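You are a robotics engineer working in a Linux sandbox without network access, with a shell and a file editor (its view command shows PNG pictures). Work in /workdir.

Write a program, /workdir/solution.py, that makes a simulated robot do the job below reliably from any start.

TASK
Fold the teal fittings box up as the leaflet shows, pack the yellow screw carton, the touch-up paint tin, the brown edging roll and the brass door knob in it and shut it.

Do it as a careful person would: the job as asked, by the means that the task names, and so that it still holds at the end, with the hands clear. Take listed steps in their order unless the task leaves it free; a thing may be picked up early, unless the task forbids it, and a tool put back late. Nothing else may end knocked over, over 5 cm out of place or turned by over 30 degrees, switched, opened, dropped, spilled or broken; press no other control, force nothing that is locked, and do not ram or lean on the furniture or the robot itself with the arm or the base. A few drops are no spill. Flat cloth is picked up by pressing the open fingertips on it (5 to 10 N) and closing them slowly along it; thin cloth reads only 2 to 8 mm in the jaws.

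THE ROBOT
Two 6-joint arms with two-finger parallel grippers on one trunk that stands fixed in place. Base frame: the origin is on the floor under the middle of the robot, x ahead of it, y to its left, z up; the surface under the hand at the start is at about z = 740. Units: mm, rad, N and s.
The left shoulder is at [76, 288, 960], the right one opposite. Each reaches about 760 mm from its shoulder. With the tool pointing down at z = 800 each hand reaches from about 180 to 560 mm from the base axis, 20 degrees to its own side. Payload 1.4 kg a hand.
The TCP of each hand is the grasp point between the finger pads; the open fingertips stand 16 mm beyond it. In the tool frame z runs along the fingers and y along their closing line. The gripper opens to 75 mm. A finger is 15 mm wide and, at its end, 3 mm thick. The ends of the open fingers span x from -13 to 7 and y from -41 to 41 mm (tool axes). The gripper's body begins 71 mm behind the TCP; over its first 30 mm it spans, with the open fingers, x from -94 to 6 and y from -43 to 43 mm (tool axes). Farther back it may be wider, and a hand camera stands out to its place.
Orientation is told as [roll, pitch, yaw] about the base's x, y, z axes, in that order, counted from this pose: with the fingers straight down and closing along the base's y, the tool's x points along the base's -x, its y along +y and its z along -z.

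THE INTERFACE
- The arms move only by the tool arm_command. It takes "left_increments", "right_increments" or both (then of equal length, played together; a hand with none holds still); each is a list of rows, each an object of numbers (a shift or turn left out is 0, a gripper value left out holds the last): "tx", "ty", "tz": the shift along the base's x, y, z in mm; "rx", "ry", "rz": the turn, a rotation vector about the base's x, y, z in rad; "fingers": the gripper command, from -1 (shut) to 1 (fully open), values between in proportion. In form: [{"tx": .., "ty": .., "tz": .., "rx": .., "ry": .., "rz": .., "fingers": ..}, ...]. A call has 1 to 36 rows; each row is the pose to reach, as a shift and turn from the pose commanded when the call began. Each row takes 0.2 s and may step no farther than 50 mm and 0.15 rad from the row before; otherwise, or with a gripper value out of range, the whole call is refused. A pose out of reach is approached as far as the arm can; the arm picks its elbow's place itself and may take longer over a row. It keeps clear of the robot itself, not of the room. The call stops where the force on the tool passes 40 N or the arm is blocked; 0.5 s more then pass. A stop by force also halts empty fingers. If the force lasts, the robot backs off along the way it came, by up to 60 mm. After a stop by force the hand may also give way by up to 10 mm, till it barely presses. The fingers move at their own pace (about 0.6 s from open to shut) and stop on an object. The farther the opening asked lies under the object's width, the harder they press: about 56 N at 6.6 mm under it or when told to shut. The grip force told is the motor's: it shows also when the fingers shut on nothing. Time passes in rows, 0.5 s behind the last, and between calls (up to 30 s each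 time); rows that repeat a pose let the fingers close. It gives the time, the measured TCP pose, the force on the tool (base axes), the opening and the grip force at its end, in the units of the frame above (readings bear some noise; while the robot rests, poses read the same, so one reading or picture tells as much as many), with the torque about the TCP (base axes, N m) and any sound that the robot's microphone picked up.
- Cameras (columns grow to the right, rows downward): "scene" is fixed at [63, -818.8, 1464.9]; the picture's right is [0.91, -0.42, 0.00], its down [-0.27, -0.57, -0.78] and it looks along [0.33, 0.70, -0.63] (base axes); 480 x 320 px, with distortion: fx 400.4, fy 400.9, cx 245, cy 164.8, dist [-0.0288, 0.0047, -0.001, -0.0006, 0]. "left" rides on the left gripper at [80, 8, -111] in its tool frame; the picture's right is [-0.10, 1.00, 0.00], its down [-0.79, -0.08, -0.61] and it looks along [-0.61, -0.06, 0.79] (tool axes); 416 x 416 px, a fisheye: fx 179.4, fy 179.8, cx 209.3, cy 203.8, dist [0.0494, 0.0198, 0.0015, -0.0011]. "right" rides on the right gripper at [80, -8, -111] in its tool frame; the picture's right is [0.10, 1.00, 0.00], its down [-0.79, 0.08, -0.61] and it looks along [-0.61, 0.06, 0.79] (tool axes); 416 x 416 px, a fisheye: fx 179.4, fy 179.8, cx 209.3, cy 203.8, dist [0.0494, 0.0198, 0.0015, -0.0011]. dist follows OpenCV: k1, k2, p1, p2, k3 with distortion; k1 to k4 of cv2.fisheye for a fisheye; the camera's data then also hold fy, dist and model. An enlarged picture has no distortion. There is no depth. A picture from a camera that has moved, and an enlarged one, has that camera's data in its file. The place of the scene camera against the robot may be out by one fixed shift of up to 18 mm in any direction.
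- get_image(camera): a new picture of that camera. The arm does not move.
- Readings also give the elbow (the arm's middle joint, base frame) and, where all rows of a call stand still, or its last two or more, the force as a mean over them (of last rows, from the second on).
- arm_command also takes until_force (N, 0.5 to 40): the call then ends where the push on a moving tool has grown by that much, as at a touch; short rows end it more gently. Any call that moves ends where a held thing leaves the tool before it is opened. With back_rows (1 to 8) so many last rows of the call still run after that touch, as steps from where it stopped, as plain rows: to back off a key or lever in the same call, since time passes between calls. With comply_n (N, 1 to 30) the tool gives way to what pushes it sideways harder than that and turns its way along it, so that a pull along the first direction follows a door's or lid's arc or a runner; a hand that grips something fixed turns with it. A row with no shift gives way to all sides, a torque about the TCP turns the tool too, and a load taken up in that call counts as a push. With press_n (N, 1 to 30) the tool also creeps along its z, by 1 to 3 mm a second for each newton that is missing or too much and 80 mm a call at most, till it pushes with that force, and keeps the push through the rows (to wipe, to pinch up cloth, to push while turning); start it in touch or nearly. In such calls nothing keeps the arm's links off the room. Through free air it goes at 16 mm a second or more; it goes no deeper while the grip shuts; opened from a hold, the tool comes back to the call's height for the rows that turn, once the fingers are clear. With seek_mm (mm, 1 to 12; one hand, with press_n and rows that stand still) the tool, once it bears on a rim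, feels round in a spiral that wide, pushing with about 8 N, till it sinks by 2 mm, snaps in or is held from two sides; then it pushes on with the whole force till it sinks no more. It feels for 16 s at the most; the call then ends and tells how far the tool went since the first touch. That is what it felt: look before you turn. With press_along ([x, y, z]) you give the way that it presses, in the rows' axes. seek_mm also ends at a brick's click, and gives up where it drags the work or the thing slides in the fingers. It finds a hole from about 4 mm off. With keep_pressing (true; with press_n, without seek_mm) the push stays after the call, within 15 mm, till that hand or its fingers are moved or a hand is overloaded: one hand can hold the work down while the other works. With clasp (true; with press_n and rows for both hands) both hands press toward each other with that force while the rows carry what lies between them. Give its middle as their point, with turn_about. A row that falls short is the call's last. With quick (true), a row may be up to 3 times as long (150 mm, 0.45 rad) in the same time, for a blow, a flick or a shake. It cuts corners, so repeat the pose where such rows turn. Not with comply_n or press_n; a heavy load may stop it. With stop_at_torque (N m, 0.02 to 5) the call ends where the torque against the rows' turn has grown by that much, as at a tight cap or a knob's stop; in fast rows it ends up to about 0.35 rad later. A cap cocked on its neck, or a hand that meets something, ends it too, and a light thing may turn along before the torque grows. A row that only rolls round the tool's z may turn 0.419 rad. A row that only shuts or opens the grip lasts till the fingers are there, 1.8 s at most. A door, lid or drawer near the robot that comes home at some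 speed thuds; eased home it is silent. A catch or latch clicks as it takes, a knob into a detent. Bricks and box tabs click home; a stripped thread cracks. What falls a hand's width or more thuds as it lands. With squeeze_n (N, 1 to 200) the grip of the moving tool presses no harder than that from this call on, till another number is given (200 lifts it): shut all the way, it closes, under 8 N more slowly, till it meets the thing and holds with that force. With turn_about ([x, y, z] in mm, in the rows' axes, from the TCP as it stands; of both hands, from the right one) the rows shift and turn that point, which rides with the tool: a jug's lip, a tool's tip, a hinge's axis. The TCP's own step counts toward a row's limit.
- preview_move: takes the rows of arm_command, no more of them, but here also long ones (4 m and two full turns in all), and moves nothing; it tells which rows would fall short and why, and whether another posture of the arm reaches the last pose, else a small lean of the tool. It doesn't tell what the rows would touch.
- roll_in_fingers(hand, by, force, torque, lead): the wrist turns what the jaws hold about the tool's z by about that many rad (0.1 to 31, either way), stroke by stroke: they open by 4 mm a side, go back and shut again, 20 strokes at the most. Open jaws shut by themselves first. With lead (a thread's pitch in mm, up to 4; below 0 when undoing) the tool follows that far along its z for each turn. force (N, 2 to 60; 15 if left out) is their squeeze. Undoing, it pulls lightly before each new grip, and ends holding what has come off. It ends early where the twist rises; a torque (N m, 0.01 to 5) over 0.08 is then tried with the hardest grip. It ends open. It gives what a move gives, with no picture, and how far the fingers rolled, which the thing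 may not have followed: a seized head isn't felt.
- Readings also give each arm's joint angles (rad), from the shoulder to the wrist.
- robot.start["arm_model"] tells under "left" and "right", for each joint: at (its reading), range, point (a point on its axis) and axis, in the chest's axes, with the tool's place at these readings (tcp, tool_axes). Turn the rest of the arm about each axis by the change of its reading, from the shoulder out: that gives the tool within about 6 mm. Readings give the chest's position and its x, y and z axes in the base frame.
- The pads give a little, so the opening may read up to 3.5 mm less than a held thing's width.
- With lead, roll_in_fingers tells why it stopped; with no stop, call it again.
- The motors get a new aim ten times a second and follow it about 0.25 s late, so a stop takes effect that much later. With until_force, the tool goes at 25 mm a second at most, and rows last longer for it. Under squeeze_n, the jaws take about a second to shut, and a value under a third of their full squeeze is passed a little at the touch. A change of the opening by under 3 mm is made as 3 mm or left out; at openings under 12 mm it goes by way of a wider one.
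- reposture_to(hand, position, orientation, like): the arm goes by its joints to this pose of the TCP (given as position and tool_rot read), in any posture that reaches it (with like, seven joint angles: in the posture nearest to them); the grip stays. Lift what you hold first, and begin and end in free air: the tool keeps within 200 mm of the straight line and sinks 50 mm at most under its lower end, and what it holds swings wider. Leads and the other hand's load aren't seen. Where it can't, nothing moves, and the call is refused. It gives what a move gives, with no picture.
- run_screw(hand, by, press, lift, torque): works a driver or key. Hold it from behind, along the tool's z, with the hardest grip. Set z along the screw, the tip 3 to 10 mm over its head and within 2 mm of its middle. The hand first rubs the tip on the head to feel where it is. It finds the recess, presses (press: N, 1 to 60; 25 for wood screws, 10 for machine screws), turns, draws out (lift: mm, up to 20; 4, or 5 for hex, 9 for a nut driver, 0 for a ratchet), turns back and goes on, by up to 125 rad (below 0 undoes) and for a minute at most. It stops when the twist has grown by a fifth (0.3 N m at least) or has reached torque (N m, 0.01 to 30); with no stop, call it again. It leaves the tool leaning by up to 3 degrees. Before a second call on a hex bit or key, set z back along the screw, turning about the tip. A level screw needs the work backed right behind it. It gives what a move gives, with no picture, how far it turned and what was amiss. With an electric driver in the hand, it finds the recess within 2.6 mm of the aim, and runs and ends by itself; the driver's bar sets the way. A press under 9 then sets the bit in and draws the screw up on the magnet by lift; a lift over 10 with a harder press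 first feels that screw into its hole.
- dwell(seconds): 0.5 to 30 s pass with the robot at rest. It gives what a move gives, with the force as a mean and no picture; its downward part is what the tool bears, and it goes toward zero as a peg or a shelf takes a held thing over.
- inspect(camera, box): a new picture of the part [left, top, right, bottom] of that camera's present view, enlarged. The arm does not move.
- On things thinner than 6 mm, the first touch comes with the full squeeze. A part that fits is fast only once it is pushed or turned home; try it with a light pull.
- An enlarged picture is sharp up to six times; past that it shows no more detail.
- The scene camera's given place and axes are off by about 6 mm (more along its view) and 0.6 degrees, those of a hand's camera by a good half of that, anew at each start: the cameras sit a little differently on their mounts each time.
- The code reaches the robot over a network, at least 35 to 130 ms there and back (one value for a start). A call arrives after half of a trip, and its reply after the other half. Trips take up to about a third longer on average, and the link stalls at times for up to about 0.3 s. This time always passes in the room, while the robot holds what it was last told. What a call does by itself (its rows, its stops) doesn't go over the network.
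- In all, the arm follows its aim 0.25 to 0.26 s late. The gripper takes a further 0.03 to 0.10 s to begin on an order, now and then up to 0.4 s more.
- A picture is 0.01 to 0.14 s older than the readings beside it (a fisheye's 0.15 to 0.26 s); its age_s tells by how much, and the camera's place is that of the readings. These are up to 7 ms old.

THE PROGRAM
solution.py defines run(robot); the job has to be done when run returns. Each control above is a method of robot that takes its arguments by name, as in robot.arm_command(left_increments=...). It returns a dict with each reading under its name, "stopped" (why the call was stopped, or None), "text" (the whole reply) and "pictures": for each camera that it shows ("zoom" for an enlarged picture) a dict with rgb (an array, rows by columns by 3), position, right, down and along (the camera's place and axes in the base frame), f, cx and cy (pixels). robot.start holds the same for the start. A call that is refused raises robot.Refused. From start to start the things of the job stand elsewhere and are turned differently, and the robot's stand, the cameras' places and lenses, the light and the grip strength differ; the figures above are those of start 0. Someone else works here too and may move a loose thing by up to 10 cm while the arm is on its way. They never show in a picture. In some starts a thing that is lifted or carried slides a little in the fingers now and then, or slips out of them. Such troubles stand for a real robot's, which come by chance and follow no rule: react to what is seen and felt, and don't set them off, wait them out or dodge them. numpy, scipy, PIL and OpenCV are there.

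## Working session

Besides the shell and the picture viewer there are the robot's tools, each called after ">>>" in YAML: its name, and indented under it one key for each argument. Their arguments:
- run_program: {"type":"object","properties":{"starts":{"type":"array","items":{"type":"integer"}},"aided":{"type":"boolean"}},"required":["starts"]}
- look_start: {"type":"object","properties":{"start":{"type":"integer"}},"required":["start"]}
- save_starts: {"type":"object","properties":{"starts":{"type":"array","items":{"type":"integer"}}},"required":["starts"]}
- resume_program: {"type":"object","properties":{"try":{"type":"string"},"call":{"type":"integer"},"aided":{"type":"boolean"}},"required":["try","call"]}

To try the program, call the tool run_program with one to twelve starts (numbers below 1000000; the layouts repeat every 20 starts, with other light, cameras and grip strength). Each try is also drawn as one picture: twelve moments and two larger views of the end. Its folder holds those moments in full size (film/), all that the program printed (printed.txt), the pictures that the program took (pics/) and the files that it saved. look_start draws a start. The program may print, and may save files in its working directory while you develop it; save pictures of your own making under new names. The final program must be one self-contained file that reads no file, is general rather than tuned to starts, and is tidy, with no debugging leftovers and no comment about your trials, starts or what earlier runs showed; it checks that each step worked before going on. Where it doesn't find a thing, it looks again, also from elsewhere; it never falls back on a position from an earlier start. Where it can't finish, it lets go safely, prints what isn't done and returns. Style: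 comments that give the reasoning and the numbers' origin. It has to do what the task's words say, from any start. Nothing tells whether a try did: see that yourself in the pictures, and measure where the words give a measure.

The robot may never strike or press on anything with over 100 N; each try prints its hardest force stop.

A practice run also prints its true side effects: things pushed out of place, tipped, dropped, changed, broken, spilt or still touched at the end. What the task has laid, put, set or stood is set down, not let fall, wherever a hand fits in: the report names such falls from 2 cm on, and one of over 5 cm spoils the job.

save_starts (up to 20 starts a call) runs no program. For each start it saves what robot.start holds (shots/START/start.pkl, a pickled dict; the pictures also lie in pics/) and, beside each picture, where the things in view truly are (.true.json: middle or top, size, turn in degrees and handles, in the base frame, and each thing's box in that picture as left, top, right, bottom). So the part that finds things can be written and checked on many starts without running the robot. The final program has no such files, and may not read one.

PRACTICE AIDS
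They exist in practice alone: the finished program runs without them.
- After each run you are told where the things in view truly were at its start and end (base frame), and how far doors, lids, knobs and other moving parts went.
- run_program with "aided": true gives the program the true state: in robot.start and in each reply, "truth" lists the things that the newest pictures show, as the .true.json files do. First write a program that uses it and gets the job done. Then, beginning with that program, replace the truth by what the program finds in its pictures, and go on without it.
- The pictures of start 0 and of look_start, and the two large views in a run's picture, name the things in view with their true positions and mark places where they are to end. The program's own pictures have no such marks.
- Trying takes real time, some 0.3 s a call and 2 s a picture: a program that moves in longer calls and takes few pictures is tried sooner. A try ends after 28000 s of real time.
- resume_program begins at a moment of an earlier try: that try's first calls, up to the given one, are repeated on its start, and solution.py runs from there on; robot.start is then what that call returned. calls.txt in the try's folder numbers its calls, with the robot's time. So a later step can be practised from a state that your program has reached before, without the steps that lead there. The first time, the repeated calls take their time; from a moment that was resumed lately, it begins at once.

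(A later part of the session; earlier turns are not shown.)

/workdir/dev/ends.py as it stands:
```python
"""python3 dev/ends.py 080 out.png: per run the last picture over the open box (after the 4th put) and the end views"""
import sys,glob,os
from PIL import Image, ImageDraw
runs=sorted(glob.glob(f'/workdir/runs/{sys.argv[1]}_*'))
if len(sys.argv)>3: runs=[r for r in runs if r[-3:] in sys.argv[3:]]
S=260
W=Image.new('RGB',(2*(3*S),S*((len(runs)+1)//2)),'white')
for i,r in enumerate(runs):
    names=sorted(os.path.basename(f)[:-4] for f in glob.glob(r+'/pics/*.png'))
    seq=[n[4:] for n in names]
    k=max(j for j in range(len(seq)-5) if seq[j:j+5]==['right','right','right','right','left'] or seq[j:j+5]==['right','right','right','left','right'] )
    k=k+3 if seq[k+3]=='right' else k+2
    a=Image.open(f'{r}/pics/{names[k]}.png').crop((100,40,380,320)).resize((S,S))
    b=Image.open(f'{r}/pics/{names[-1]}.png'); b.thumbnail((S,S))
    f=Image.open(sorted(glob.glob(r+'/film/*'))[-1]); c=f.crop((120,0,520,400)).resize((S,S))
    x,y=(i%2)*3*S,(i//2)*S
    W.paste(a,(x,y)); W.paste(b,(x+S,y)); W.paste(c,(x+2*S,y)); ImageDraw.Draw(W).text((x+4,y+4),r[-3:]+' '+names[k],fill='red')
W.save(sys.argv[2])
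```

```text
truly, at the start (base frame, mm): teal fittings box middle [393.0, -29.0, 741.0], turned -88.0 degrees; yellow screw carton middle [205.0, 227.0, 752.0], turned 84.0 degrees; teal fittings box inside top [394.0, -29.0, 743.0], turned -88.0 degrees; touch-up paint tin middle [502.0, 207.0, 755.0], turned 122.0 degrees; brown edging roll middle [331.0, -241.0, 751.0], turned 62.0 degrees; brass door knob middle [564.0, -254.0, 753.0], turned -107.0 degrees; teal fittings box left side middle [389.0, 92.0, 741.0], turned to 0.0 degrees (shut 90.0, open 0.0); teal fittings box left front ear middle [286.0, 88.0, 741.0], turned to -0.0 degrees (shut 90.0, open 0.0); teal fittings box left back ear middle [489.0, 95.0, 741.0], turned to 0.0 degrees (shut 90.0, open 0.0); teal fittings box right front ear middle [294.0, -153.0, 741.0], turned to -0.0 degrees (shut 90.0, open 0.0); teal fittings box right side middle [397.0, -150.0, 741.0], turned to 0.0 degrees (shut 90.0, open 0.0); teal fittings box front wall middle [292.0, -32.0, 741.0], turned to -0.0 degrees (shut 90.0, open 0.0); teal fittings box wall top middle [264.0, -33.0, 741.0], turned to -0.0 degrees (shut 90.0, open 0.0); teal fittings box inner wall middle [238.0, -34.0, 741.0], turned to 0.0 degrees (shut 90.0, open 0.0); teal fittings box back wall middle [493.0, -26.0, 741.0], turned to -0.0 degrees (shut 90.0, open 0.0); teal fittings box left lid wing middle [588.0, 88.0, 741.0], turned to 0.0 degrees (shut 90.0, open 0.0)
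truly, at the end (base frame, mm): teal fittings box wall top middle [337.0, -59.0, 790.0], turned to 86.0 degrees (shut 90.0, open 0.0); teal fittings box left side middle [319.0, 61.0, 766.0], turned to 89.5 degrees (shut 90.0, open 0.0); teal fittings box front wall middle [335.0, -62.0, 766.0], turned to 89.4 degrees (shut 90.0, open 0.0); teal fittings box inner wall middle [340.0, -57.0, 766.0], turned to 93.1 degrees (shut 90.0, open 0.0); fittings box leaflet middle [705.0, -370.0, 873.0], turned -90.0 degrees; teal fittings box right side middle [458.0, -74.0, 766.0], turned to 89.5 degrees (shut 90.0, open 0.0); teal fittings box right lid wing middle [457.0, -69.0, 770.0], turned to 87.8 degrees (shut 90.0, open 0.0); teal fittings box back wall middle [442.0, 49.0, 766.0], turned to 89.3 degrees (shut 90.0, open 0.0); pin-on hinge middle [378.0, -855.0, 759.0], turned -90.0 degrees
truly, parts that move: teal fittings box left side turns from 90 (shut) to 0 (open) degrees: 0 at the start, 0 to 142 on the way, 89.5 at the end; teal fittings box left front ear turns from 90 (shut) to 0 (open) degrees: -0 at the start, -12.2 to 144.5 on the way, 89.6 at the end; teal fittings box left back ear turns from 90 (shut) to 0 (open) degrees: 0 at the start, -12.5 to 145.9 on the way, 89.5 at the end; teal fittings box right front ear turns from 90 (shut) to 0 (open) degrees: -0 at the start, -15 to 143.1 on the way, 89.6 at the end; teal fittings box right side turns from 90 (shut) to 0 (open) degrees: 0 at the start, 0 to 143.3 on the way, 89.5 at the end; teal fittings box front wall turns from 90 (shut) to 0 (open) degrees: -0 at the start, -0.4 to 91.2 on the way, 89.4 at the end; teal fittings box wall top turns from 90 (shut) to 0 (open) degrees: -0 at the start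, -0 to 86.9 on the way, 86 at the end; teal fittings box inner wall turns from 90 (shut) to 0 (open) degrees: 0 at the start, 0 to 110.8 on the way, 93.1 at the end
packing the paint tin: it is not where it should be
The box is folded, packed and shut.

start 267: the program ran to its end; ended at 1363 s after 765 calls; force stops 0; side effects: none; picture: runs/087_start267/film.png
truly, at the start (base frame, mm): teal fittings box middle [341.0, 18.0, 741.0], turned -88.0 degrees; yellow screw carton middle [373.0, 303.0, 752.0], turned 123.0 degrees; teal fittings box inside top [343.0, 18.0, 743.0], turned -88.0 degrees; touch-up paint tin middle [558.0, 207.0, 755.0], turned 92.0 degrees; brown edging roll middle [442.0, -299.0, 751.0], turned -145.0 degrees; brass door knob middle [273.0, -196.0, 753.0], turned 48.0 degrees; teal fittings box right side middle [346.0, -103.0, 741.0], turned to 0.0 degrees (shut 90.0, open 0.0); teal fittings box right front ear middle [244.0, -107.0, 741.0], turned to -0.0 degrees (shut 90.0, open 0.0); teal fittings box right back ear middle [447.0, -99.0, 741.0], turned to 0.0 degrees (shut 90.0, open 0.0); teal fittings box front wall middle [241.0, 13.0, 741.0], turned to -0.0 degrees (shut 90.0, open 0.0); teal fittings box wall top middle [213.0, 12.0, 741.0], turned to -0.0 degrees (shut 90.0, open 0.0); teal fittings box inner wall middle [186.0, 11.0, 741.0], turned to 0.0 degrees (shut 90.0, open 0.0); teal fittings box back wall middle [442.0, 22.0, 741.0], turned to -0.0 degrees (shut 90.0, open 0.0); teal fittings box right lid wing middle [545.0, -84.0, 741.0], turned to 0.0 degrees (shut 90.0, open 0.0); teal fittings box left side middle [336.0, 138.0, 741.0], turned to 0.0 degrees (shut 90.0, open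 0.0); teal fittings box left front ear middle [234.0, 134.0, 741.0], turned to -0.0 degrees (shut 90.0, open 0.0)
truly, at the end (base frame, mm): teal fittings box inside top [379.0, -1.0, 743.0], turned -43.0 degrees; fittings box leaflet middle [659.0, -335.0, 873.0], turned -85.0 degrees; pin-on hinge middle [378.0, -805.0, 759.0], turned -90.0 degrees; teal fittings box left lid wing middle [312.0, 62.0, 770.0], turned to 87.8 degrees (shut 90.0, open 0.0); teal fittings box left side middle [307.0, 63.0, 766.0], turned to 89.5 degrees (shut 90.0, open 0.0); teal fittings box wall top middle [328.0, -57.0, 790.0], turned to 89.0 degrees (shut 90.0, open 0.0); teal fittings box front wall middle [326.0, -59.0, 766.0], turned to 89.4 degrees (shut 90.0, open 0.0); teal fittings box inner wall middle [331.0, -54.0, 766.0], turned to 90.2 degrees (shut 90.0, open 0.0); teal fittings box lid flap middle [334.0, -51.0, 767.0], turned to 88.1 degrees (shut 90.0, open 0.0); teal fittings box right side middle [449.0, -68.0, 766.0], turned to 89.5 degrees (shut 90.0, open 0.0); teal fittings box right lid wing middle [448.0, -63.0, 770.0], turned to 87.8 degrees (shut 90.0, open 0.0); teal fittings box back wall middle [430.0, 54.0, 766.0], turned to 89.3 degrees (shut 90.0, open 0.0)
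truly, parts that move: teal fittings box right side turns from 90 (shut) to 0 (open) degrees: 0 at the start, 0 to 142.2 on the way, 89.5 at the end; teal fittings box right front ear turns from 90 (shut) to 0 (open) degrees: -0 at the start, -12.6 to 144.6 on the way, 89.6 at the end; teal fittings box right back ear turns from 90 (shut) to 0 (open) degrees: 0 at the start, -12.9 to 144.9 on the way, 86.2 at the end; teal fittings box front wall turns from 90 (shut) to 0 (open) degrees: -0 at the start, -1.6 to 91.3 on the way, 89.4 at the end; teal fittings box wall top turns from 90 (shut) to 0 (open) degrees: -0 at the start, -0.1 to 94.7 on the way, 89 at the end; teal fittings box inner wall turns from 90 (shut) to 0 (open) degrees: 0 at the start, 0 to 108.6 on the way, 90.2 at the end; teal fittings box back wall turns from 90 (shut) to 0 (open) degrees: -0 at the start, -0.9 to 90.5 on the way, 89.3 at the end; teal fittings box right lid wing turns from 90 (shut) to 0 (open) degrees: 0 at the start, 0 to 145.4 on the way, 87.8 at the end
The box is folded, packed and shut.

start 270: the program ran to its end; ended at 1299 s after 747 calls; force stops 0; side effects: none; picture: runs/087_start270/film.png
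truly, at the start (base frame, mm): teal fittings box middle [431.0, -42.0, 741.0], turned -97.0 degrees; yellow screw carton middle [265.0, 130.0, 752.0], turned -71.0 degrees; teal fittings box inside top [432.0, -42.0, 743.0], turned -97.0 degrees; touch-up paint tin middle [520.0, 223.0, 755.0], turned 151.0 degrees; brown edging roll middle [305.0, -261.0, 751.0], turned -140.0 degrees; brass door knob middle [456.0, -322.0, 753.0], turned -138.0 degrees; teal fittings box right side middle [415.0, -162.0, 741.0], turned to 0.0 degrees (shut 90.0, open 0.0); teal fittings box left front ear middle [345.0, 91.0, 742.0], turned to 0.0 degrees (shut 90.0, open 0.0); teal fittings box right front ear middle [314.0, -149.0, 741.0], turned to -0.0 degrees (shut 90.0, open 0.0); teal fittings box right back ear middle [515.0, -174.0, 742.0], turned to 0.0 degrees (shut 90.0, open 0.0); teal fittings box left side middle [446.0, 78.0, 741.0], turned to 0.0 degrees (shut 90.0, open 0.0); teal fittings box wall top middle [304.0, -26.0, 741.0], turned to -0.0 degrees (shut 90.0, open 0.0); teal fittings box front wall middle [331.0, -29.0, 741.0], turned to -0.0 degrees (shut 90.0, open 0.0); teal fittings box inner wall middle [277.0, -22.0, 741.0], turned to -0.0 degrees (shut 90.0, open 0.0); teal fittings box back wall middle [531.0, -55.0, 741.0], turned to -0.0 degrees (shut 90.0, open 0.0); teal fittings box right lid wing middle [614.0, -177.0, 742.0], turned to 0.0 degrees (shut 90.0, open 0.0)
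truly, at the end (base frame, mm): teal fittings box middle [374.0, -6.0, 741.0], turned -44.0 degrees; teal fittings box left lid wing middle [310.0, 60.0, 771.0], turned to 87.7 degrees (shut 90.0, open 0.0); teal fittings box left side middle [305.0, 61.0, 766.0], turned to 89.5 degrees (shut 90.0, open 0.0); teal fittings box wall top middle [323.0, -59.0, 790.0], turned to 89.4 degrees (shut 90.0, open 0.0); fittings box leaflet middle [713.0, -415.0, 873.0], turned -90.0 degrees; teal fittings box front wall middle [321.0, -62.0, 766.0], turned to 89.4 degrees (shut 90.0, open 0.0); teal fittings box inner wall middle [326.0, -56.0, 766.0], turned to 89.7 degrees (shut 90.0, open 0.0); teal fittings box lid flap middle [329.0, -54.0, 769.0], turned to 88.1 degrees (shut 90.0, open 0.0); teal fittings box right side middle [444.0, -74.0, 766.0], turned to 89.5 degrees (shut 90.0, open 0.0); teal fittings box right lid wing middle [443.0, -68.0, 771.0], turned to 87.7 degrees (shut 90.0, open 0.0); teal fittings box back wall middle [428.0, 49.0, 766.0], turned to 88.6 degrees (shut 90.0, open 0.0); teal fittings box lid middle [379.0, -2.0, 789.0], turned to 91.8 degrees (shut 90.0, open 0.0)
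truly, parts that move: teal fittings box right side turns from 90 (shut) to 0 (open) degrees: 0 at the start, 0 to 143.7 on the way, 89.5 at the end; teal fittings box left front ear turns from 90 (shut) to 0 (open) degrees: 0 at the start, -12.9 to 145 on the way, 89.6 at the end; teal fittings box right front ear turns from 90 (shut) to 0 (open) degrees: -0 at the start, -16.7 to 144.3 on the way, 89.6 at the end; teal fittings box right back ear turns from 90 (shut) to 0 (open) degrees: 0 at the start, -17.1 to 146 on the way, 86.8 at the end; teal fittings box left side turns from 90 (shut) to 0 (open) degrees: 0 at the start, 0 to 142.3 on the way, 89.5 at the end; teal fittings box wall top turns from 90 (shut) to 0 (open) degrees: -0 at the start, -0 to 98.1 on the way, 89.4 at the end; teal fittings box front wall turns from 90 (shut) to 0 (open) degrees: -0 at the start, -0.1 to 90.9 on the way, 89.4 at the end; teal fittings box inner wall turns from 90 (shut) to 0 (open) degrees: -0 at the start, -0 to 109.3 on the way, 89.7 at the end
The box is folded, packed and shut.

start 272: the program ran to its end; ended at 1333 s after 774 calls; force stops 0; side effects: none; picture: runs/087_start272/film.png
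truly, at the start (base frame, mm): teal fittings box middle [472.0, 92.0, 741.0], turned -58.0 degrees; yellow screw carton middle [470.0, 358.0, 752.0], turned -50.0 degrees; teal fittings box inside top [473.0, 92.0, 743.0], turned -58.0 degrees; touch-up paint tin middle [558.0, 372.0, 755.0], turned 23.0 degrees; brown edging roll middle [492.0, -179.0, 751.0], turned -29.0 degrees; brass door knob middle [575.0, -146.0, 753.0], turned -1.0 degrees; teal fittings box left side middle [407.0, 193.0, 741.0], turned to 0.0 degrees (shut 90.0, open 0.0); teal fittings box left front ear middle [321.0, 139.0, 741.0], turned to -0.0 degrees (shut 90.0, open 0.0); teal fittings box left back ear middle [492.0, 247.0, 741.0], turned to 0.0 degrees (shut 90.0, open 0.0); teal fittings box front wall middle [387.0, 38.0, 741.0], turned to -0.0 degrees (shut 90.0, open 0.0); teal fittings box wall top middle [364.0, 23.0, 741.0], turned to -0.0 degrees (shut 90.0, open 0.0); teal fittings box inner wall middle [341.0, 9.0, 741.0], turned to 0.0 degrees (shut 90.0, open 0.0); teal fittings box back wall middle [557.0, 145.0, 741.0], turned to -0.0 degrees (shut 90.0, open 0.0); teal fittings box left lid wing middle [581.0, 291.0, 741.0], turned to 0.0 degrees (shut 90.0, open 0.0); teal fittings box lid middle [638.0, 197.0, 741.0], turned to 0.0 degrees (shut 90.0, open 0.0); teal fittings box right side middle [536.0, -10.0, 741.0], turned to 0.0 degrees (shut 90.0, open 0.0)
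truly, at the end (base frame, mm): teal fittings box middle [375.0, 0.0, 741.0], turned -43.0 degrees; teal fittings box wall top middle [325.0, -54.0, 790.0], turned to 89.7 degrees (shut 90.0, open 0.0); teal fittings box front wall middle [323.0, -57.0, 766.0], turned to 89.4 degrees (shut 90.0, open 0.0); teal fittings box left side middle [304.0, 66.0, 766.0], turned to 89.5 degrees (shut 90.0, open 0.0); teal fittings box inner wall middle [328.0, -51.0, 766.0], turned to 89.4 degrees (shut 90.0, open 0.0); teal fittings box right side middle [446.0, -66.0, 766.0], turned to 89.5 degrees (shut 90.0, open 0.0); teal fittings box right lid wing middle [445.0, -61.0, 769.0], turned to 87.8 degrees (shut 90.0, open 0.0); teal fittings box back wall middle [427.0, 56.0, 766.0], turned to 89.5 degrees (shut 90.0, open 0.0); pin-on hinge middle [529.0, -805.0, 759.0], turned -90.0 degrees
truly, parts that move: teal fittings box left side turns from 90 (shut) to 0 (open) degrees: 0 at the start, 0 to 143.3 on the way, 89.5 at the end; teal fittings box left front ear turns from 90 (shut) to 0 (open) degrees: -0 at the start, -15 to 143.9 on the way, 89.6 at the end; teal fittings box left back ear turns from 90 (shut) to 0 (open) degrees: 0 at the start, -15.9 to 145.3 on the way, 89.6 at the end; teal fittings box front wall turns from 90 (shut) to 0 (open) degrees: -0 at the start, -0 to 91.2 on the way, 89.4 at the end; teal fittings box wall top turns from 90 (shut) to 0 (open) degrees: -0 at the start, -0 to 96.6 on the way, 89.7 at the end; teal fittings box inner wall turns from 90 (shut) to 0 (open) degrees: 0 at the start, 0 to 109.6 on the way, 89.4 at the end; teal fittings box back wall turns from 90 (shut) to 0 (open) degrees: -0 at the start, -1 to 90.5 on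 the way, 89.5 at the end; teal fittings box left lid wing turns from 90 (shut) to 0 (open) degrees: 0 at the start, 0 to 144.1 on the way, 87.8 at the end
moving the door knob aside: it is not where it should be
The box is folded, packed and shut.

start 274: the program ran to its end; ended at 1288 s after 699 calls; force stops 0; side effects: none; picture: runs/087_start274/film.png
truly, at the start (base frame, mm): teal fittings box middle [475.0, 60.0, 741.0], turned -53.0 degrees; yellow screw carton middle [522.0, 370.0, 752.0], turned -32.0 degrees; teal fittings box inside top [477.0, 61.0, 743.0], turned -53.0 degrees; touch-up paint tin middle [366.0, 263.0, 755.0], turned 94.0 degrees; brown edging roll middle [605.0, -235.0, 751.0], turned -82.0 degrees; brass door knob middle [568.0, -105.0, 753.0], turned -26.0 degrees; teal fittings box inner wall middle [351.0, -33.0, 741.0], turned to 0.0 degrees (shut 90.0, open 0.0); teal fittings box wall top middle [373.0, -17.0, 741.0], turned to -0.0 degrees (shut 90.0, open 0.0); teal fittings box left side middle [403.0, 157.0, 741.0], turned to 0.0 degrees (shut 90.0, open 0.0); teal fittings box front wall middle [395.0, 0.0, 741.0], turned to -0.0 degrees (shut 90.0, open 0.0); teal fittings box left back ear middle [484.0, 216.0, 741.0], turned to 0.0 degrees (shut 90.0, open 0.0); teal fittings box right front ear middle [465.0, -98.0, 741.0], turned to -0.0 degrees (shut 90.0, open 0.0); teal fittings box left front ear middle [321.0, 95.0, 741.0], turned to -0.0 degrees (shut 90.0, open 0.0); teal fittings box left lid wing middle [569.0, 267.0, 741.0], turned to 0.0 degrees (shut 90.0, open 0.0); teal fittings box right side middle [547.0, -37.0, 741.0], turned to 0.0 degrees (shut 90.0, open 0.0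); teal fittings box back wall middle [556.0, 120.0, 741.0], turned to -0.0 degrees (shut 90.0, open 0.0)
truly, at the end (base frame, mm): teal fittings box wall top middle [343.0, -54.0, 790.0], turned to 89.1 degrees (shut 90.0, open 0.0); teal fittings box front wall middle [341.0, -56.0, 766.0], turned to 89.4 degrees (shut 90.0, open 0.0); teal fittings box left side middle [323.0, 66.0, 766.0], turned to 89.5 degrees (shut 90.0, open 0.0); teal fittings box left lid wing middle [327.0, 65.0, 768.0], turned to 87.8 degrees (shut 90.0, open 0.0); pin-on hinge middle [528.0, -755.0, 759.0], turned -90.0 degrees; teal fittings box inner wall middle [346.0, -51.0, 766.0], turned to 90.1 degrees (shut 90.0, open 0.0); teal fittings box lid flap middle [348.0, -48.0, 763.0], turned to 88.1 degrees (shut 90.0, open 0.0); teal fittings box right side middle [464.0, -66.0, 766.0], turned to 89.5 degrees (shut 90.0, open 0.0); teal fittings box back wall middle [446.0, 56.0, 766.0], turned to 90.5 degrees (shut 90.0, open 0.0)
truly, parts that move: teal fittings box inner wall turns from 90 (shut) to 0 (open) degrees: 0 at the start, 0 to 110.1 on the way, 90.1 at the end; teal fittings box wall top turns from 90 (shut) to 0 (open) degrees: -0 at the start, -0 to 93.2 on the way, 89.1 at the end; teal fittings box left side turns from 90 (shut) to 0 (open) degrees: 0 at the start, 0 to 141.2 on the way, 89.5 at the end; teal fittings box front wall turns from 90 (shut) to 0 (open) degrees: -0 at the start, -0 to 91.4 on the way, 89.4 at the end; teal fittings box left back ear turns from 90 (shut) to 0 (open) degrees: 0 at the start, -11 to 145.2 on the way, 90 at the end; teal fittings box right front ear turns from 90 (shut) to 0 (open) degrees: -0 at the start, -10.4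 to 144.8 on the way, 89.6 at the end; teal fittings box left front ear turns from 90 (shut) to 0 (open) degrees: -0 at the start, -10.7 to 145 on the way, 89.6 at the end; teal fittings box left lid wing turns from 90 (shut) to 0 (open) degrees: 0 at the start, 0 to 143.9 on the way, 87.8 at the end
The box is folded, packed and shut.

start 275: the program ran to its end; ended at 1310 s after 731 calls; force stops 0; side effects: none; picture: runs/087_start275/film.png
truly, at the start (base frame, mm): teal fittings box middle [353.0, -181.0, 741.0], turned -45.0 degrees; yellow screw carton middle [349.0, 58.0, 752.0], turned 30.0 degrees; teal fittings box inside top [354.0, -180.0, 743.0], turned -45.0 degrees; touch-up paint tin middle [649.0, 150.0, 755.0], turned 90.0 degrees; brown edging roll middle [288.0, -444.0, 751.0], turned 70.0 degrees; brass door knob middle [476.0, -451.0, 753.0], turned -157.0 degrees; teal fittings box left back ear middle [339.0, -25.0, 741.0], turned to 0.0 degrees (shut 90.0, open 0.0); teal fittings box left side middle [268.0, -95.0, 741.0], turned to 0.0 degrees (shut 90.0, open 0.0); teal fittings box right front ear middle [366.0, -338.0, 741.0], turned to -0.0 degrees (shut 90.0, open 0.0); teal fittings box left lid wing middle [416.0, 38.0, 741.0], turned to 0.0 degrees (shut 90.0, open 0.0); teal fittings box left front ear middle [195.0, -168.0, 741.0], turned to -0.0 degrees (shut 90.0, open 0.0); teal fittings box back wall middle [424.0, -110.0, 741.0], turned to -0.0 degrees (shut 90.0, open 0.0); teal fittings box inner wall middle [243.0, -290.0, 741.0], turned to 0.0 degrees (shut 90.0, open 0.0); teal fittings box wall top middle [262.0, -271.0, 741.0], turned to -0.0 degrees (shut 90.0, open 0.0); teal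 fittings box front wall middle [282.0, -252.0, 741.0], turned to -0.0 degrees (shut 90.0, open 0.0); teal fittings box right side middle [438.0, -266.0, 741.0], turned to 0.0 degrees (shut 90.0, open 0.0)
truly, at the end (base frame, mm): teal fittings box middle [372.0, 1.0, 741.0], turned -42.0 degrees; fittings box leaflet middle [696.0, -482.0, 873.0], turned -89.0 degrees; teal fittings box wall top middle [323.0, -53.0, 790.0], turned to 89.1 degrees (shut 90.0, open 0.0); teal fittings box left side middle [301.0, 66.0, 766.0], turned to 89.7 degrees (shut 90.0, open 0.0); teal fittings box front wall middle [320.0, -56.0, 766.0], turned to 89.4 degrees (shut 90.0, open 0.0); teal fittings box inner wall middle [325.0, -51.0, 766.0], turned to 90.1 degrees (shut 90.0, open 0.0); teal fittings box lid flap middle [328.0, -48.0, 768.0], turned to 88.0 degrees (shut 90.0, open 0.0); teal fittings box right side middle [444.0, -64.0, 766.0], turned to 89.5 degrees (shut 90.0, open 0.0); teal fittings box right lid wing middle [443.0, -59.0, 770.0], turned to 87.8 degrees (shut 90.0, open 0.0); teal fittings box back wall middle [424.0, 58.0, 766.0], turned to 88.8 degrees (shut 90.0, open 0.0)
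truly, parts that move: teal fittings box left back ear turns from 90 (shut) to 0 (open) degrees: 0 at the start, -14.5 to 146 on the way, 89.5 at the end; teal fittings box left side turns from 90 (shut) to 0 (open) degrees: 0 at the start, 0 to 142.9 on the way, 89.7 at the end; teal fittings box right front ear turns from 90 (shut) to 0 (open) degrees: -0 at the start, -14.4 to 144.2 on the way, 89.6 at the end; teal fittings box left lid wing turns from 90 (shut) to 0 (open) degrees: 0 at the start, 0 to 144.4 on the way, 87.8 at the end; teal fittings box left front ear turns from 90 (shut) to 0 (open) degrees: -0 at the start, -14.2 to 144.2 on the way, 89.6 at the end; teal fittings box back wall turns from 90 (shut) to 0 (open) degrees: -0 at the start, -0.7 to 90.5 on the way, 88.8 at the end; teal fittings box inner wall turns from 90 (shut) to 0 (open) degrees: 0 at the start, 0 to 111.1 on the way, 90.1 at the end; teal fittings box wall top turns from 90 (shut) to 0 (open) degrees: -0 at the start, -0 to 96.6 on the way, 89.1 at the end
The box is folded, packed and shut.

start 276: the program ran to its end; ended at 1315 s after 770 calls; force stops 0; side effects: none; picture: runs/087_start276/film.png
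truly, at the start (base frame, mm): teal fittings box middle [442.0, 108.0, 741.0], turned -79.0 degrees; yellow screw carton middle [437.0, 311.0, 752.0], turned 33.0 degrees; teal fittings box inside top [443.0, 108.0, 743.0], turned -79.0 degrees; touch-up paint tin middle [347.0, 461.0, 755.0], turned 75.0 degrees; brown edging roll middle [370.0, -259.0, 751.0], turned 89.0 degrees; brass door knob middle [504.0, -150.0, 753.0], turned -70.0 degrees; teal fittings box left front ear middle [318.0, 207.0, 741.0], turned to -0.0 degrees (shut 90.0, open 0.0); teal fittings box left side middle [419.0, 226.0, 741.0], turned to 0.0 degrees (shut 90.0, open 0.0); teal fittings box right front ear middle [363.0, -30.0, 741.0], turned to -0.0 degrees (shut 90.0, open 0.0); teal fittings box inner wall middle [289.0, 79.0, 741.0], turned to 0.0 degrees (shut 90.0, open 0.0); teal fittings box wall top middle [316.0, 84.0, 741.0], turned to -0.0 degrees (shut 90.0, open 0.0); teal fittings box front wall middle [343.0, 89.0, 741.0], turned to -0.0 degrees (shut 90.0, open 0.0); teal fittings box left back ear middle [518.0, 245.0, 741.0], turned to 0.0 degrees (shut 90.0, open 0.0); teal fittings box right side middle [464.0, -11.0, 741.0], turned to 0.0 degrees (shut 90.0, open 0.0); teal fittings box back wall middle [541.0, 126.0, 741.0], turned to -0.0 degrees (shut 90.0, open 0.0); teal fittings box left lid wing middle [617.0, 253.0, 741.0], turned to 0.0 degrees (shut 90.0, open 0.0)
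truly, at the end (base frame, mm): teal fittings box middle [373.0, 2.0, 741.0], turned -43.0 degrees; pin-on hinge middle [429.0, -755.0, 759.0], turned -90.0 degrees; teal fittings box left back ear middle [373.0, 103.0, 766.0], turned to 89.4 degrees (shut 90.0, open 0.0); teal fittings box left lid wing middle [309.0, 68.0, 774.0], turned to 87.8 degrees (shut 90.0, open 0.0); teal fittings box left side middle [303.0, 68.0, 766.0], turned to 89.8 degrees (shut 90.0, open 0.0); teal fittings box wall top middle [323.0, -51.0, 790.0], turned to 87.7 degrees (shut 90.0, open 0.0); teal fittings box front wall middle [320.0, -54.0, 766.0], turned to 89.4 degrees (shut 90.0, open 0.0); teal fittings box inner wall middle [325.0, -49.0, 766.0], turned to 91.5 degrees (shut 90.0, open 0.0); teal fittings box lid flap middle [328.0, -45.0, 774.0], turned to 88.3 degrees (shut 90.0, open 0.0); teal fittings box back wall middle [427.0, 58.0, 766.0], turned to 87.2 degrees (shut 90.0, open 0.0); teal fittings box right side middle [443.0, -64.0, 766.0], turned to 90.3 degrees (shut 90.0, open 0.0); teal fittings box right lid wing middle [443.0, -59.0, 774.0], turned to 87.9 degrees (shut 90.0, open 0.0); teal fittings box lid middle [378.0, 7.0, 792.0], turned to 91.0 degrees (shut 90.0, open 0.0)
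truly, parts that move: teal fittings box left front ear turns from 90 (shut) to 0 (open) degrees: -0 at the start, -13.9 to 144.5 on the way, 89.6 at the end; teal fittings box left side turns from 90 (shut) to 0 (open) degrees: 0 at the start, 0 to 142.7 on the way, 89.8 at the end; teal fittings box right front ear turns from 90 (shut) to 0 (open) degrees: -0 at the start, -11 to 144.6 on the way, 89.6 at the end; teal fittings box inner wall turns from 90 (shut) to 0 (open) degrees: 0 at the start, 0 to 109.4 on the way, 91.5 at the end; teal fittings box wall top turns from 90 (shut) to 0 (open) degrees: -0 at the start, -0 to 89.1 on the way, 87.7 at the end; teal fittings box front wall turns from 90 (shut) to 0 (open) degrees: -0 at the start, -1.3 to 91.3 on the way, 89.4 at the end; teal fittings box left back ear turns from 90 (shut) to 0 (open) degrees: 0 at the start, -14.1 to 146.4 on the way, 89.4 at the end; teal fittings box right side turns from 90 (shut) to 0 (open) degrees: 0 at the start, 0 to 141.4 on the way, 90.3 at the end
moving the screw carton aside: it is not where it should be
The box is folded, packed and shut.

start 278: the program ran to its end; ended at 1354 s after 767 calls; force stops 0; side effects: none; picture: runs/087_start278/film.png
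truly, at the start (base frame, mm): teal fittings box middle [342.0, -22.0, 741.0], turned -94.0 degrees; yellow screw carton middle [389.0, 284.0, 752.0], turned 166.0 degrees; teal fittings box inside top [344.0, -23.0, 743.0], turned -94.0 degrees; touch-up paint tin middle [557.0, 237.0, 755.0], turned 120.0 degrees; brown edging roll middle [333.0, -344.0, 751.0], turned -94.0 degrees; brass door knob middle [457.0, -216.0, 753.0], turned -121.0 degrees; teal fittings box right side middle [335.0, -143.0, 741.0], turned to 0.0 degrees (shut 90.0, open 0.0); teal fittings box right front ear middle [232.0, -136.0, 741.0], turned to -0.0 degrees (shut 90.0, open 0.0); teal fittings box right back ear middle [435.0, -149.0, 741.0], turned to 0.0 degrees (shut 90.0, open 0.0); teal fittings box left front ear middle [248.0, 104.0, 741.0], turned to -0.0 degrees (shut 90.0, open 0.0); teal fittings box front wall middle [242.0, -16.0, 741.0], turned to -0.0 degrees (shut 90.0, open 0.0); teal fittings box wall top middle [214.0, -14.0, 741.0], turned to -0.0 degrees (shut 90.0, open 0.0); teal fittings box left side middle [350.0, 98.0, 741.0], turned to 0.0 degrees (shut 90.0, open 0.0); teal fittings box inner wall middle [188.0, -13.0, 741.0], turned to -0.0 degrees (shut 90.0, open 0.0); teal fittings box back wall middle [443.0, -29.0, 741.0], turned to -0.0 degrees (shut 90.0, open 0.0); teal fittings box right lid wing middle [534.0, -145.0, 741.0], turned to 0.0 degrees (shut 90.0, open 0.0)
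truly, at the end (base frame, mm): fittings box leaflet middle [703.0, -358.0, 873.0], turned -84.0 degrees; teal fittings box wall top middle [326.0, -54.0, 790.0], turned to 89.9 degrees (shut 90.0, open 0.0); teal fittings box left lid wing middle [305.0, 66.0, 768.0], turned to 87.8 degrees (shut 90.0, open 0.0); teal fittings box left side middle [299.0, 65.0, 766.0], turned to 89.7 degrees (shut 90.0, open 0.0); teal fittings box front wall middle [323.0, -56.0, 766.0], turned to 89.4 degrees (shut 90.0, open 0.0); teal fittings box inner wall middle [328.0, -51.0, 766.0], turned to 89.3 degrees (shut 90.0, open 0.0); teal fittings box lid flap middle [332.0, -47.0, 763.0], turned to 87.3 degrees (shut 90.0, open 0.0); teal fittings box right side middle [447.0, -60.0, 766.0], turned to 89.7 degrees (shut 90.0, open 0.0); teal fittings box back wall middle [423.0, 62.0, 766.0], turned to 87.6 degrees (shut 90.0, open 0.0); teal fittings box right lid wing middle [447.0, -53.0, 768.0], turned to 87.8 degrees (shut 90.0, open 0.0); pin-on hinge middle [428.0, -855.0, 759.0], turned -90.0 degrees
truly, parts that move: teal fittings box right side turns from 90 (shut) to 0 (open) degrees: 0 at the start, 0 to 143.9 on the way, 89.7 at the end; teal fittings box right front ear turns from 90 (shut) to 0 (open) degrees: -0 at the start, -17.3 to 144.3 on the way, 89.6 at the end; teal fittings box right back ear turns from 90 (shut) to 0 (open) degrees: 0 at the start, -17.7 to 145.6 on the way, 86.5 at the end; teal fittings box left front ear turns from 90 (shut) to 0 (open) degrees: -0 at the start, -14.8 to 144.4 on the way, 89.6 at the end; teal fittings box front wall turns from 90 (shut) to 0 (open) degrees: -0 at the start, -1.2 to 90.8 on the way, 89.4 at the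 end; teal fittings box wall top turns from 90 (shut) to 0 (open) degrees: -0 at the start, -0 to 97.8 on the way, 89.9 at the end; teal fittings box left side turns from 90 (shut) to 0 (open) degrees: 0 at the start, 0 to 143.2 on the way, 89.7 at the end; teal fittings box inner wall turns from 90 (shut) to 0 (open) degrees: -0 at the start, -0 to 109.3 on the way, 89.3 at the end
The box is folded, packed and shut.

start 279: the program ran to its end; ended at 1364 s after 788 calls; force stops 1, the hardest at 40 N; side effects: none; picture: runs/087_start279/film.png
truly, at the start (base frame, mm): teal fittings box middle [397.0, -45.0, 741.0], turned -51.0 degrees; yellow screw carton middle [415.0, 225.0, 752.0], turned 19.0 degrees; teal fittings box inside top [398.0, -44.0, 743.0], turned -51.0 degrees; touch-up paint tin middle [276.0, 239.0, 755.0], turned -43.0 degrees; brown edging roll middle [283.0, -301.0, 751.0], turned 170.0 degrees; brass door knob middle [456.0, -223.0, 753.0], turned -27.0 degrees; teal fittings box left side middle [320.0, 48.0, 741.0], turned to 0.0 degrees (shut 90.0, open 0.0); teal fittings box left back ear middle [398.0, 112.0, 741.0], turned to 0.0 degrees (shut 90.0, open 0.0); teal fittings box right front ear middle [394.0, -203.0, 741.0], turned to -0.0 degrees (shut 90.0, open 0.0); teal fittings box inner wall middle [277.0, -143.0, 741.0], turned to 0.0 degrees (shut 90.0, open 0.0); teal fittings box wall top middle [298.0, -126.0, 741.0], turned to -0.0 degrees (shut 90.0, open 0.0); teal fittings box left front ear middle [241.0, -17.0, 741.0], turned to -0.0 degrees (shut 90.0, open 0.0); teal fittings box front wall middle [319.0, -109.0, 741.0], turned to -0.0 degrees (shut 90.0, open 0.0); teal fittings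 box left lid wing middle [481.0, 167.0, 741.0], turned to 0.0 degrees (shut 90.0, open 0.0); teal fittings box right side middle [474.0, -138.0, 741.0], turned to 0.0 degrees (shut 90.0, open 0.0); teal fittings box back wall middle [475.0, 19.0, 741.0], turned to -0.0 degrees (shut 90.0, open 0.0)
truly, at the end (base frame, mm): teal fittings box middle [380.0, 7.0, 741.0], turned -41.0 degrees; teal fittings box wall top middle [332.0, -49.0, 790.0], turned to 89.1 degrees (shut 90.0, open 0.0); teal fittings box front wall middle [329.0, -51.0, 766.0], turned to 89.4 degrees (shut 90.0, open 0.0); teal fittings box left side middle [306.0, 70.0, 766.0], turned to 89.5 degrees (shut 90.0, open 0.0); teal fittings box inner wall middle [334.0, -46.0, 766.0], turned to 90.0 degrees (shut 90.0, open 0.0); teal fittings box right side middle [453.0, -56.0, 766.0], turned to 89.5 degrees (shut 90.0, open 0.0); teal fittings box right lid wing middle [452.0, -51.0, 768.0], turned to 87.8 degrees (shut 90.0, open 0.0); fittings box leaflet middle [739.0, -385.0, 873.0], turned -93.0 degrees; teal fittings box back wall middle [429.0, 65.0, 766.0], turned to 90.0 degrees (shut 90.0, open 0.0); pin-on hinge middle [428.0, -855.0, 759.0], turned -90.0 degrees
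truly, parts that move: teal fittings box left side turns from 90 (shut) to 0 (open) degrees: 0 at the start, 0 to 142.2 on the way, 89.5 at the end; teal fittings box left back ear turns from 90 (shut) to 0 (open) degrees: 0 at the start, -13 to 145.7 on the way, 89.6 at the end; teal fittings box right front ear turns from 90 (shut) to 0 (open) degrees: -0 at the start, -15.9 to 144.4 on the way, 89.6 at the end; teal fittings box inner wall turns from 90 (shut) to 0 (open) degrees: 0 at the start, 0 to 111.2 on the way, 90 at the end; teal fittings box wall top turns from 90 (shut) to 0 (open) degrees: -0 at the start, -0.1 to 90.4 on the way, 89.1 at the end; teal fittings box left front ear turns from 90 (shut) to 0 (open) degrees: -0 at the start, -12.7 to 144 on the way, 89.6 at the end; teal fittings box front wall turns from 90 (shut) to 0 (open) degrees: -0 at the start, -1.4 to 91 on the way, 89.4 at the end; teal fittings box left lid wing turns from 90 (shut) to 0 (open) degrees: 0 at the start, 0 to 144.2 on the way, 87.8 at the end
moving the edging roll aside: the fingers read 0.0 mm, not its width
moving the edging roll aside: it is not where it should be
folding the right side up: stopped in row 1 (right hand): the force on the tool passed its limit at 40 N (the readings are from after the stop); the commanded pose is now the measured one
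The box is folded, packed and shut.
```

```bash
cd /workdir; cmp solution.py runs/087_start279/solution.py && echo same; python3 dev/ends.py 087 /tmp/ends_a.png 230 261 264 266 267 270; python3 dev/ends.py 087 /tmp/ends_b.png 272 274 275 276 278 279; grep -nE "open\(|pickle|truth|import |print\(" solution.py; python3 -m pyflakes solution.py 2>&1 | head; awk 'length>120' solution.py | wc -l; wc -l solution.py; sed -n 1,40p solution.py
```

```text
same
15:import itertools
16:import re
17:from collections import namedtuple
18:from functools import partial, reduce
20:import cv2
21:import numpy as np
22:from scipy.ndimage import distance_transform_edt, map_coordinates
23:from scipy.spatial.transform import Rotation
1617:                print(f'{what}: {trouble}')
2285:        print('The box is folded, packed and shut.')
2287:        print('Not done:', ', '.join([str(step)] + [name for name, *_ in steps]))
2292:            print(f'letting go: {trouble}')
python3.13: No module named pyflakes
0
2292 solution.py
"""Fold a mailer box from its flat blank, pack four things in it and shut it.

The arms are soft and read their pose a few degrees wrong, so one Kalman filter
tracks the box, each of its creases and the errors of the arms and cameras from
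the card's edges in the pictures.  Every move is written in the box's own frame;
a clearance test picks the hand and the lean for it, or has the box moved first.
Every step is looked at afterwards and done again if it did not take.

Sizes of the card and the things are measured on them; poses follow from those
sizes and the hand's; forces and angles from how the card and the joints give.

Units: mm, N, s and degrees (joints: rad).  Poses are 4 x 4 matrices; a hand's
pose is that of the point between its fingertips.
"""
import itertools
import re
from collections import namedtuple
from functools import partial, reduce

import cv2
import numpy as np
from scipy.ndimage import distance_transform_edt, map_coordinates
from scipy.spatial.transform import Rotation

TABLE = 740.0
LEFT, RIGHT = 1, -1
SIDE_NAME = {LEFT: 'left', RIGHT: 'right'}


class Trouble(Exception):
    """A step went wrong; back off, look again and have another go, but not by the barred (side, pose)."""

    def __init__(self, what, barred=()):
        super().__init__(what)
        self.barred = barred


class GiveUp(Exception):
    """A step keeps going wrong."""
```

View /tmp/ends_a.png

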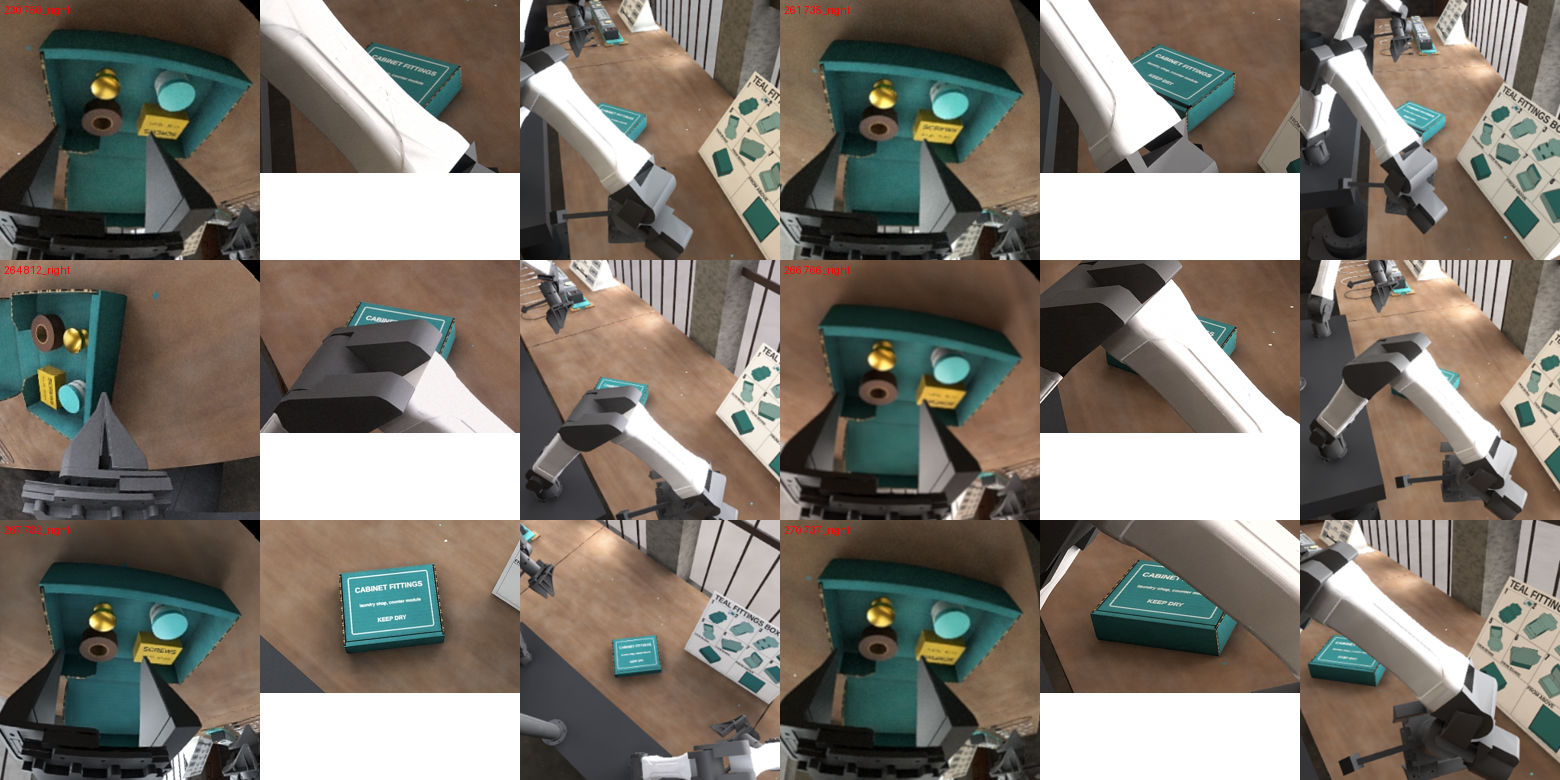

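View /tmp/ends_b.png

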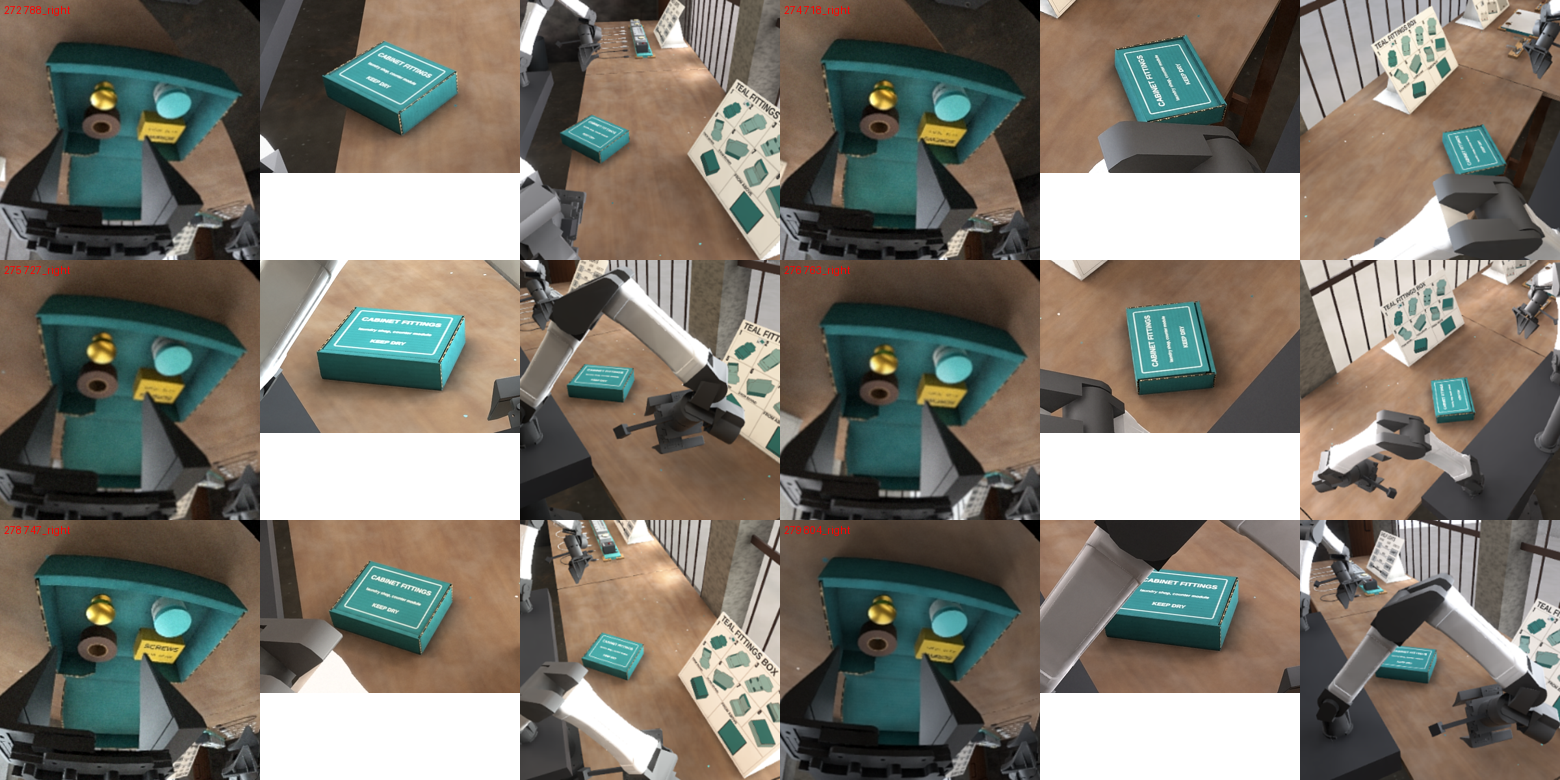

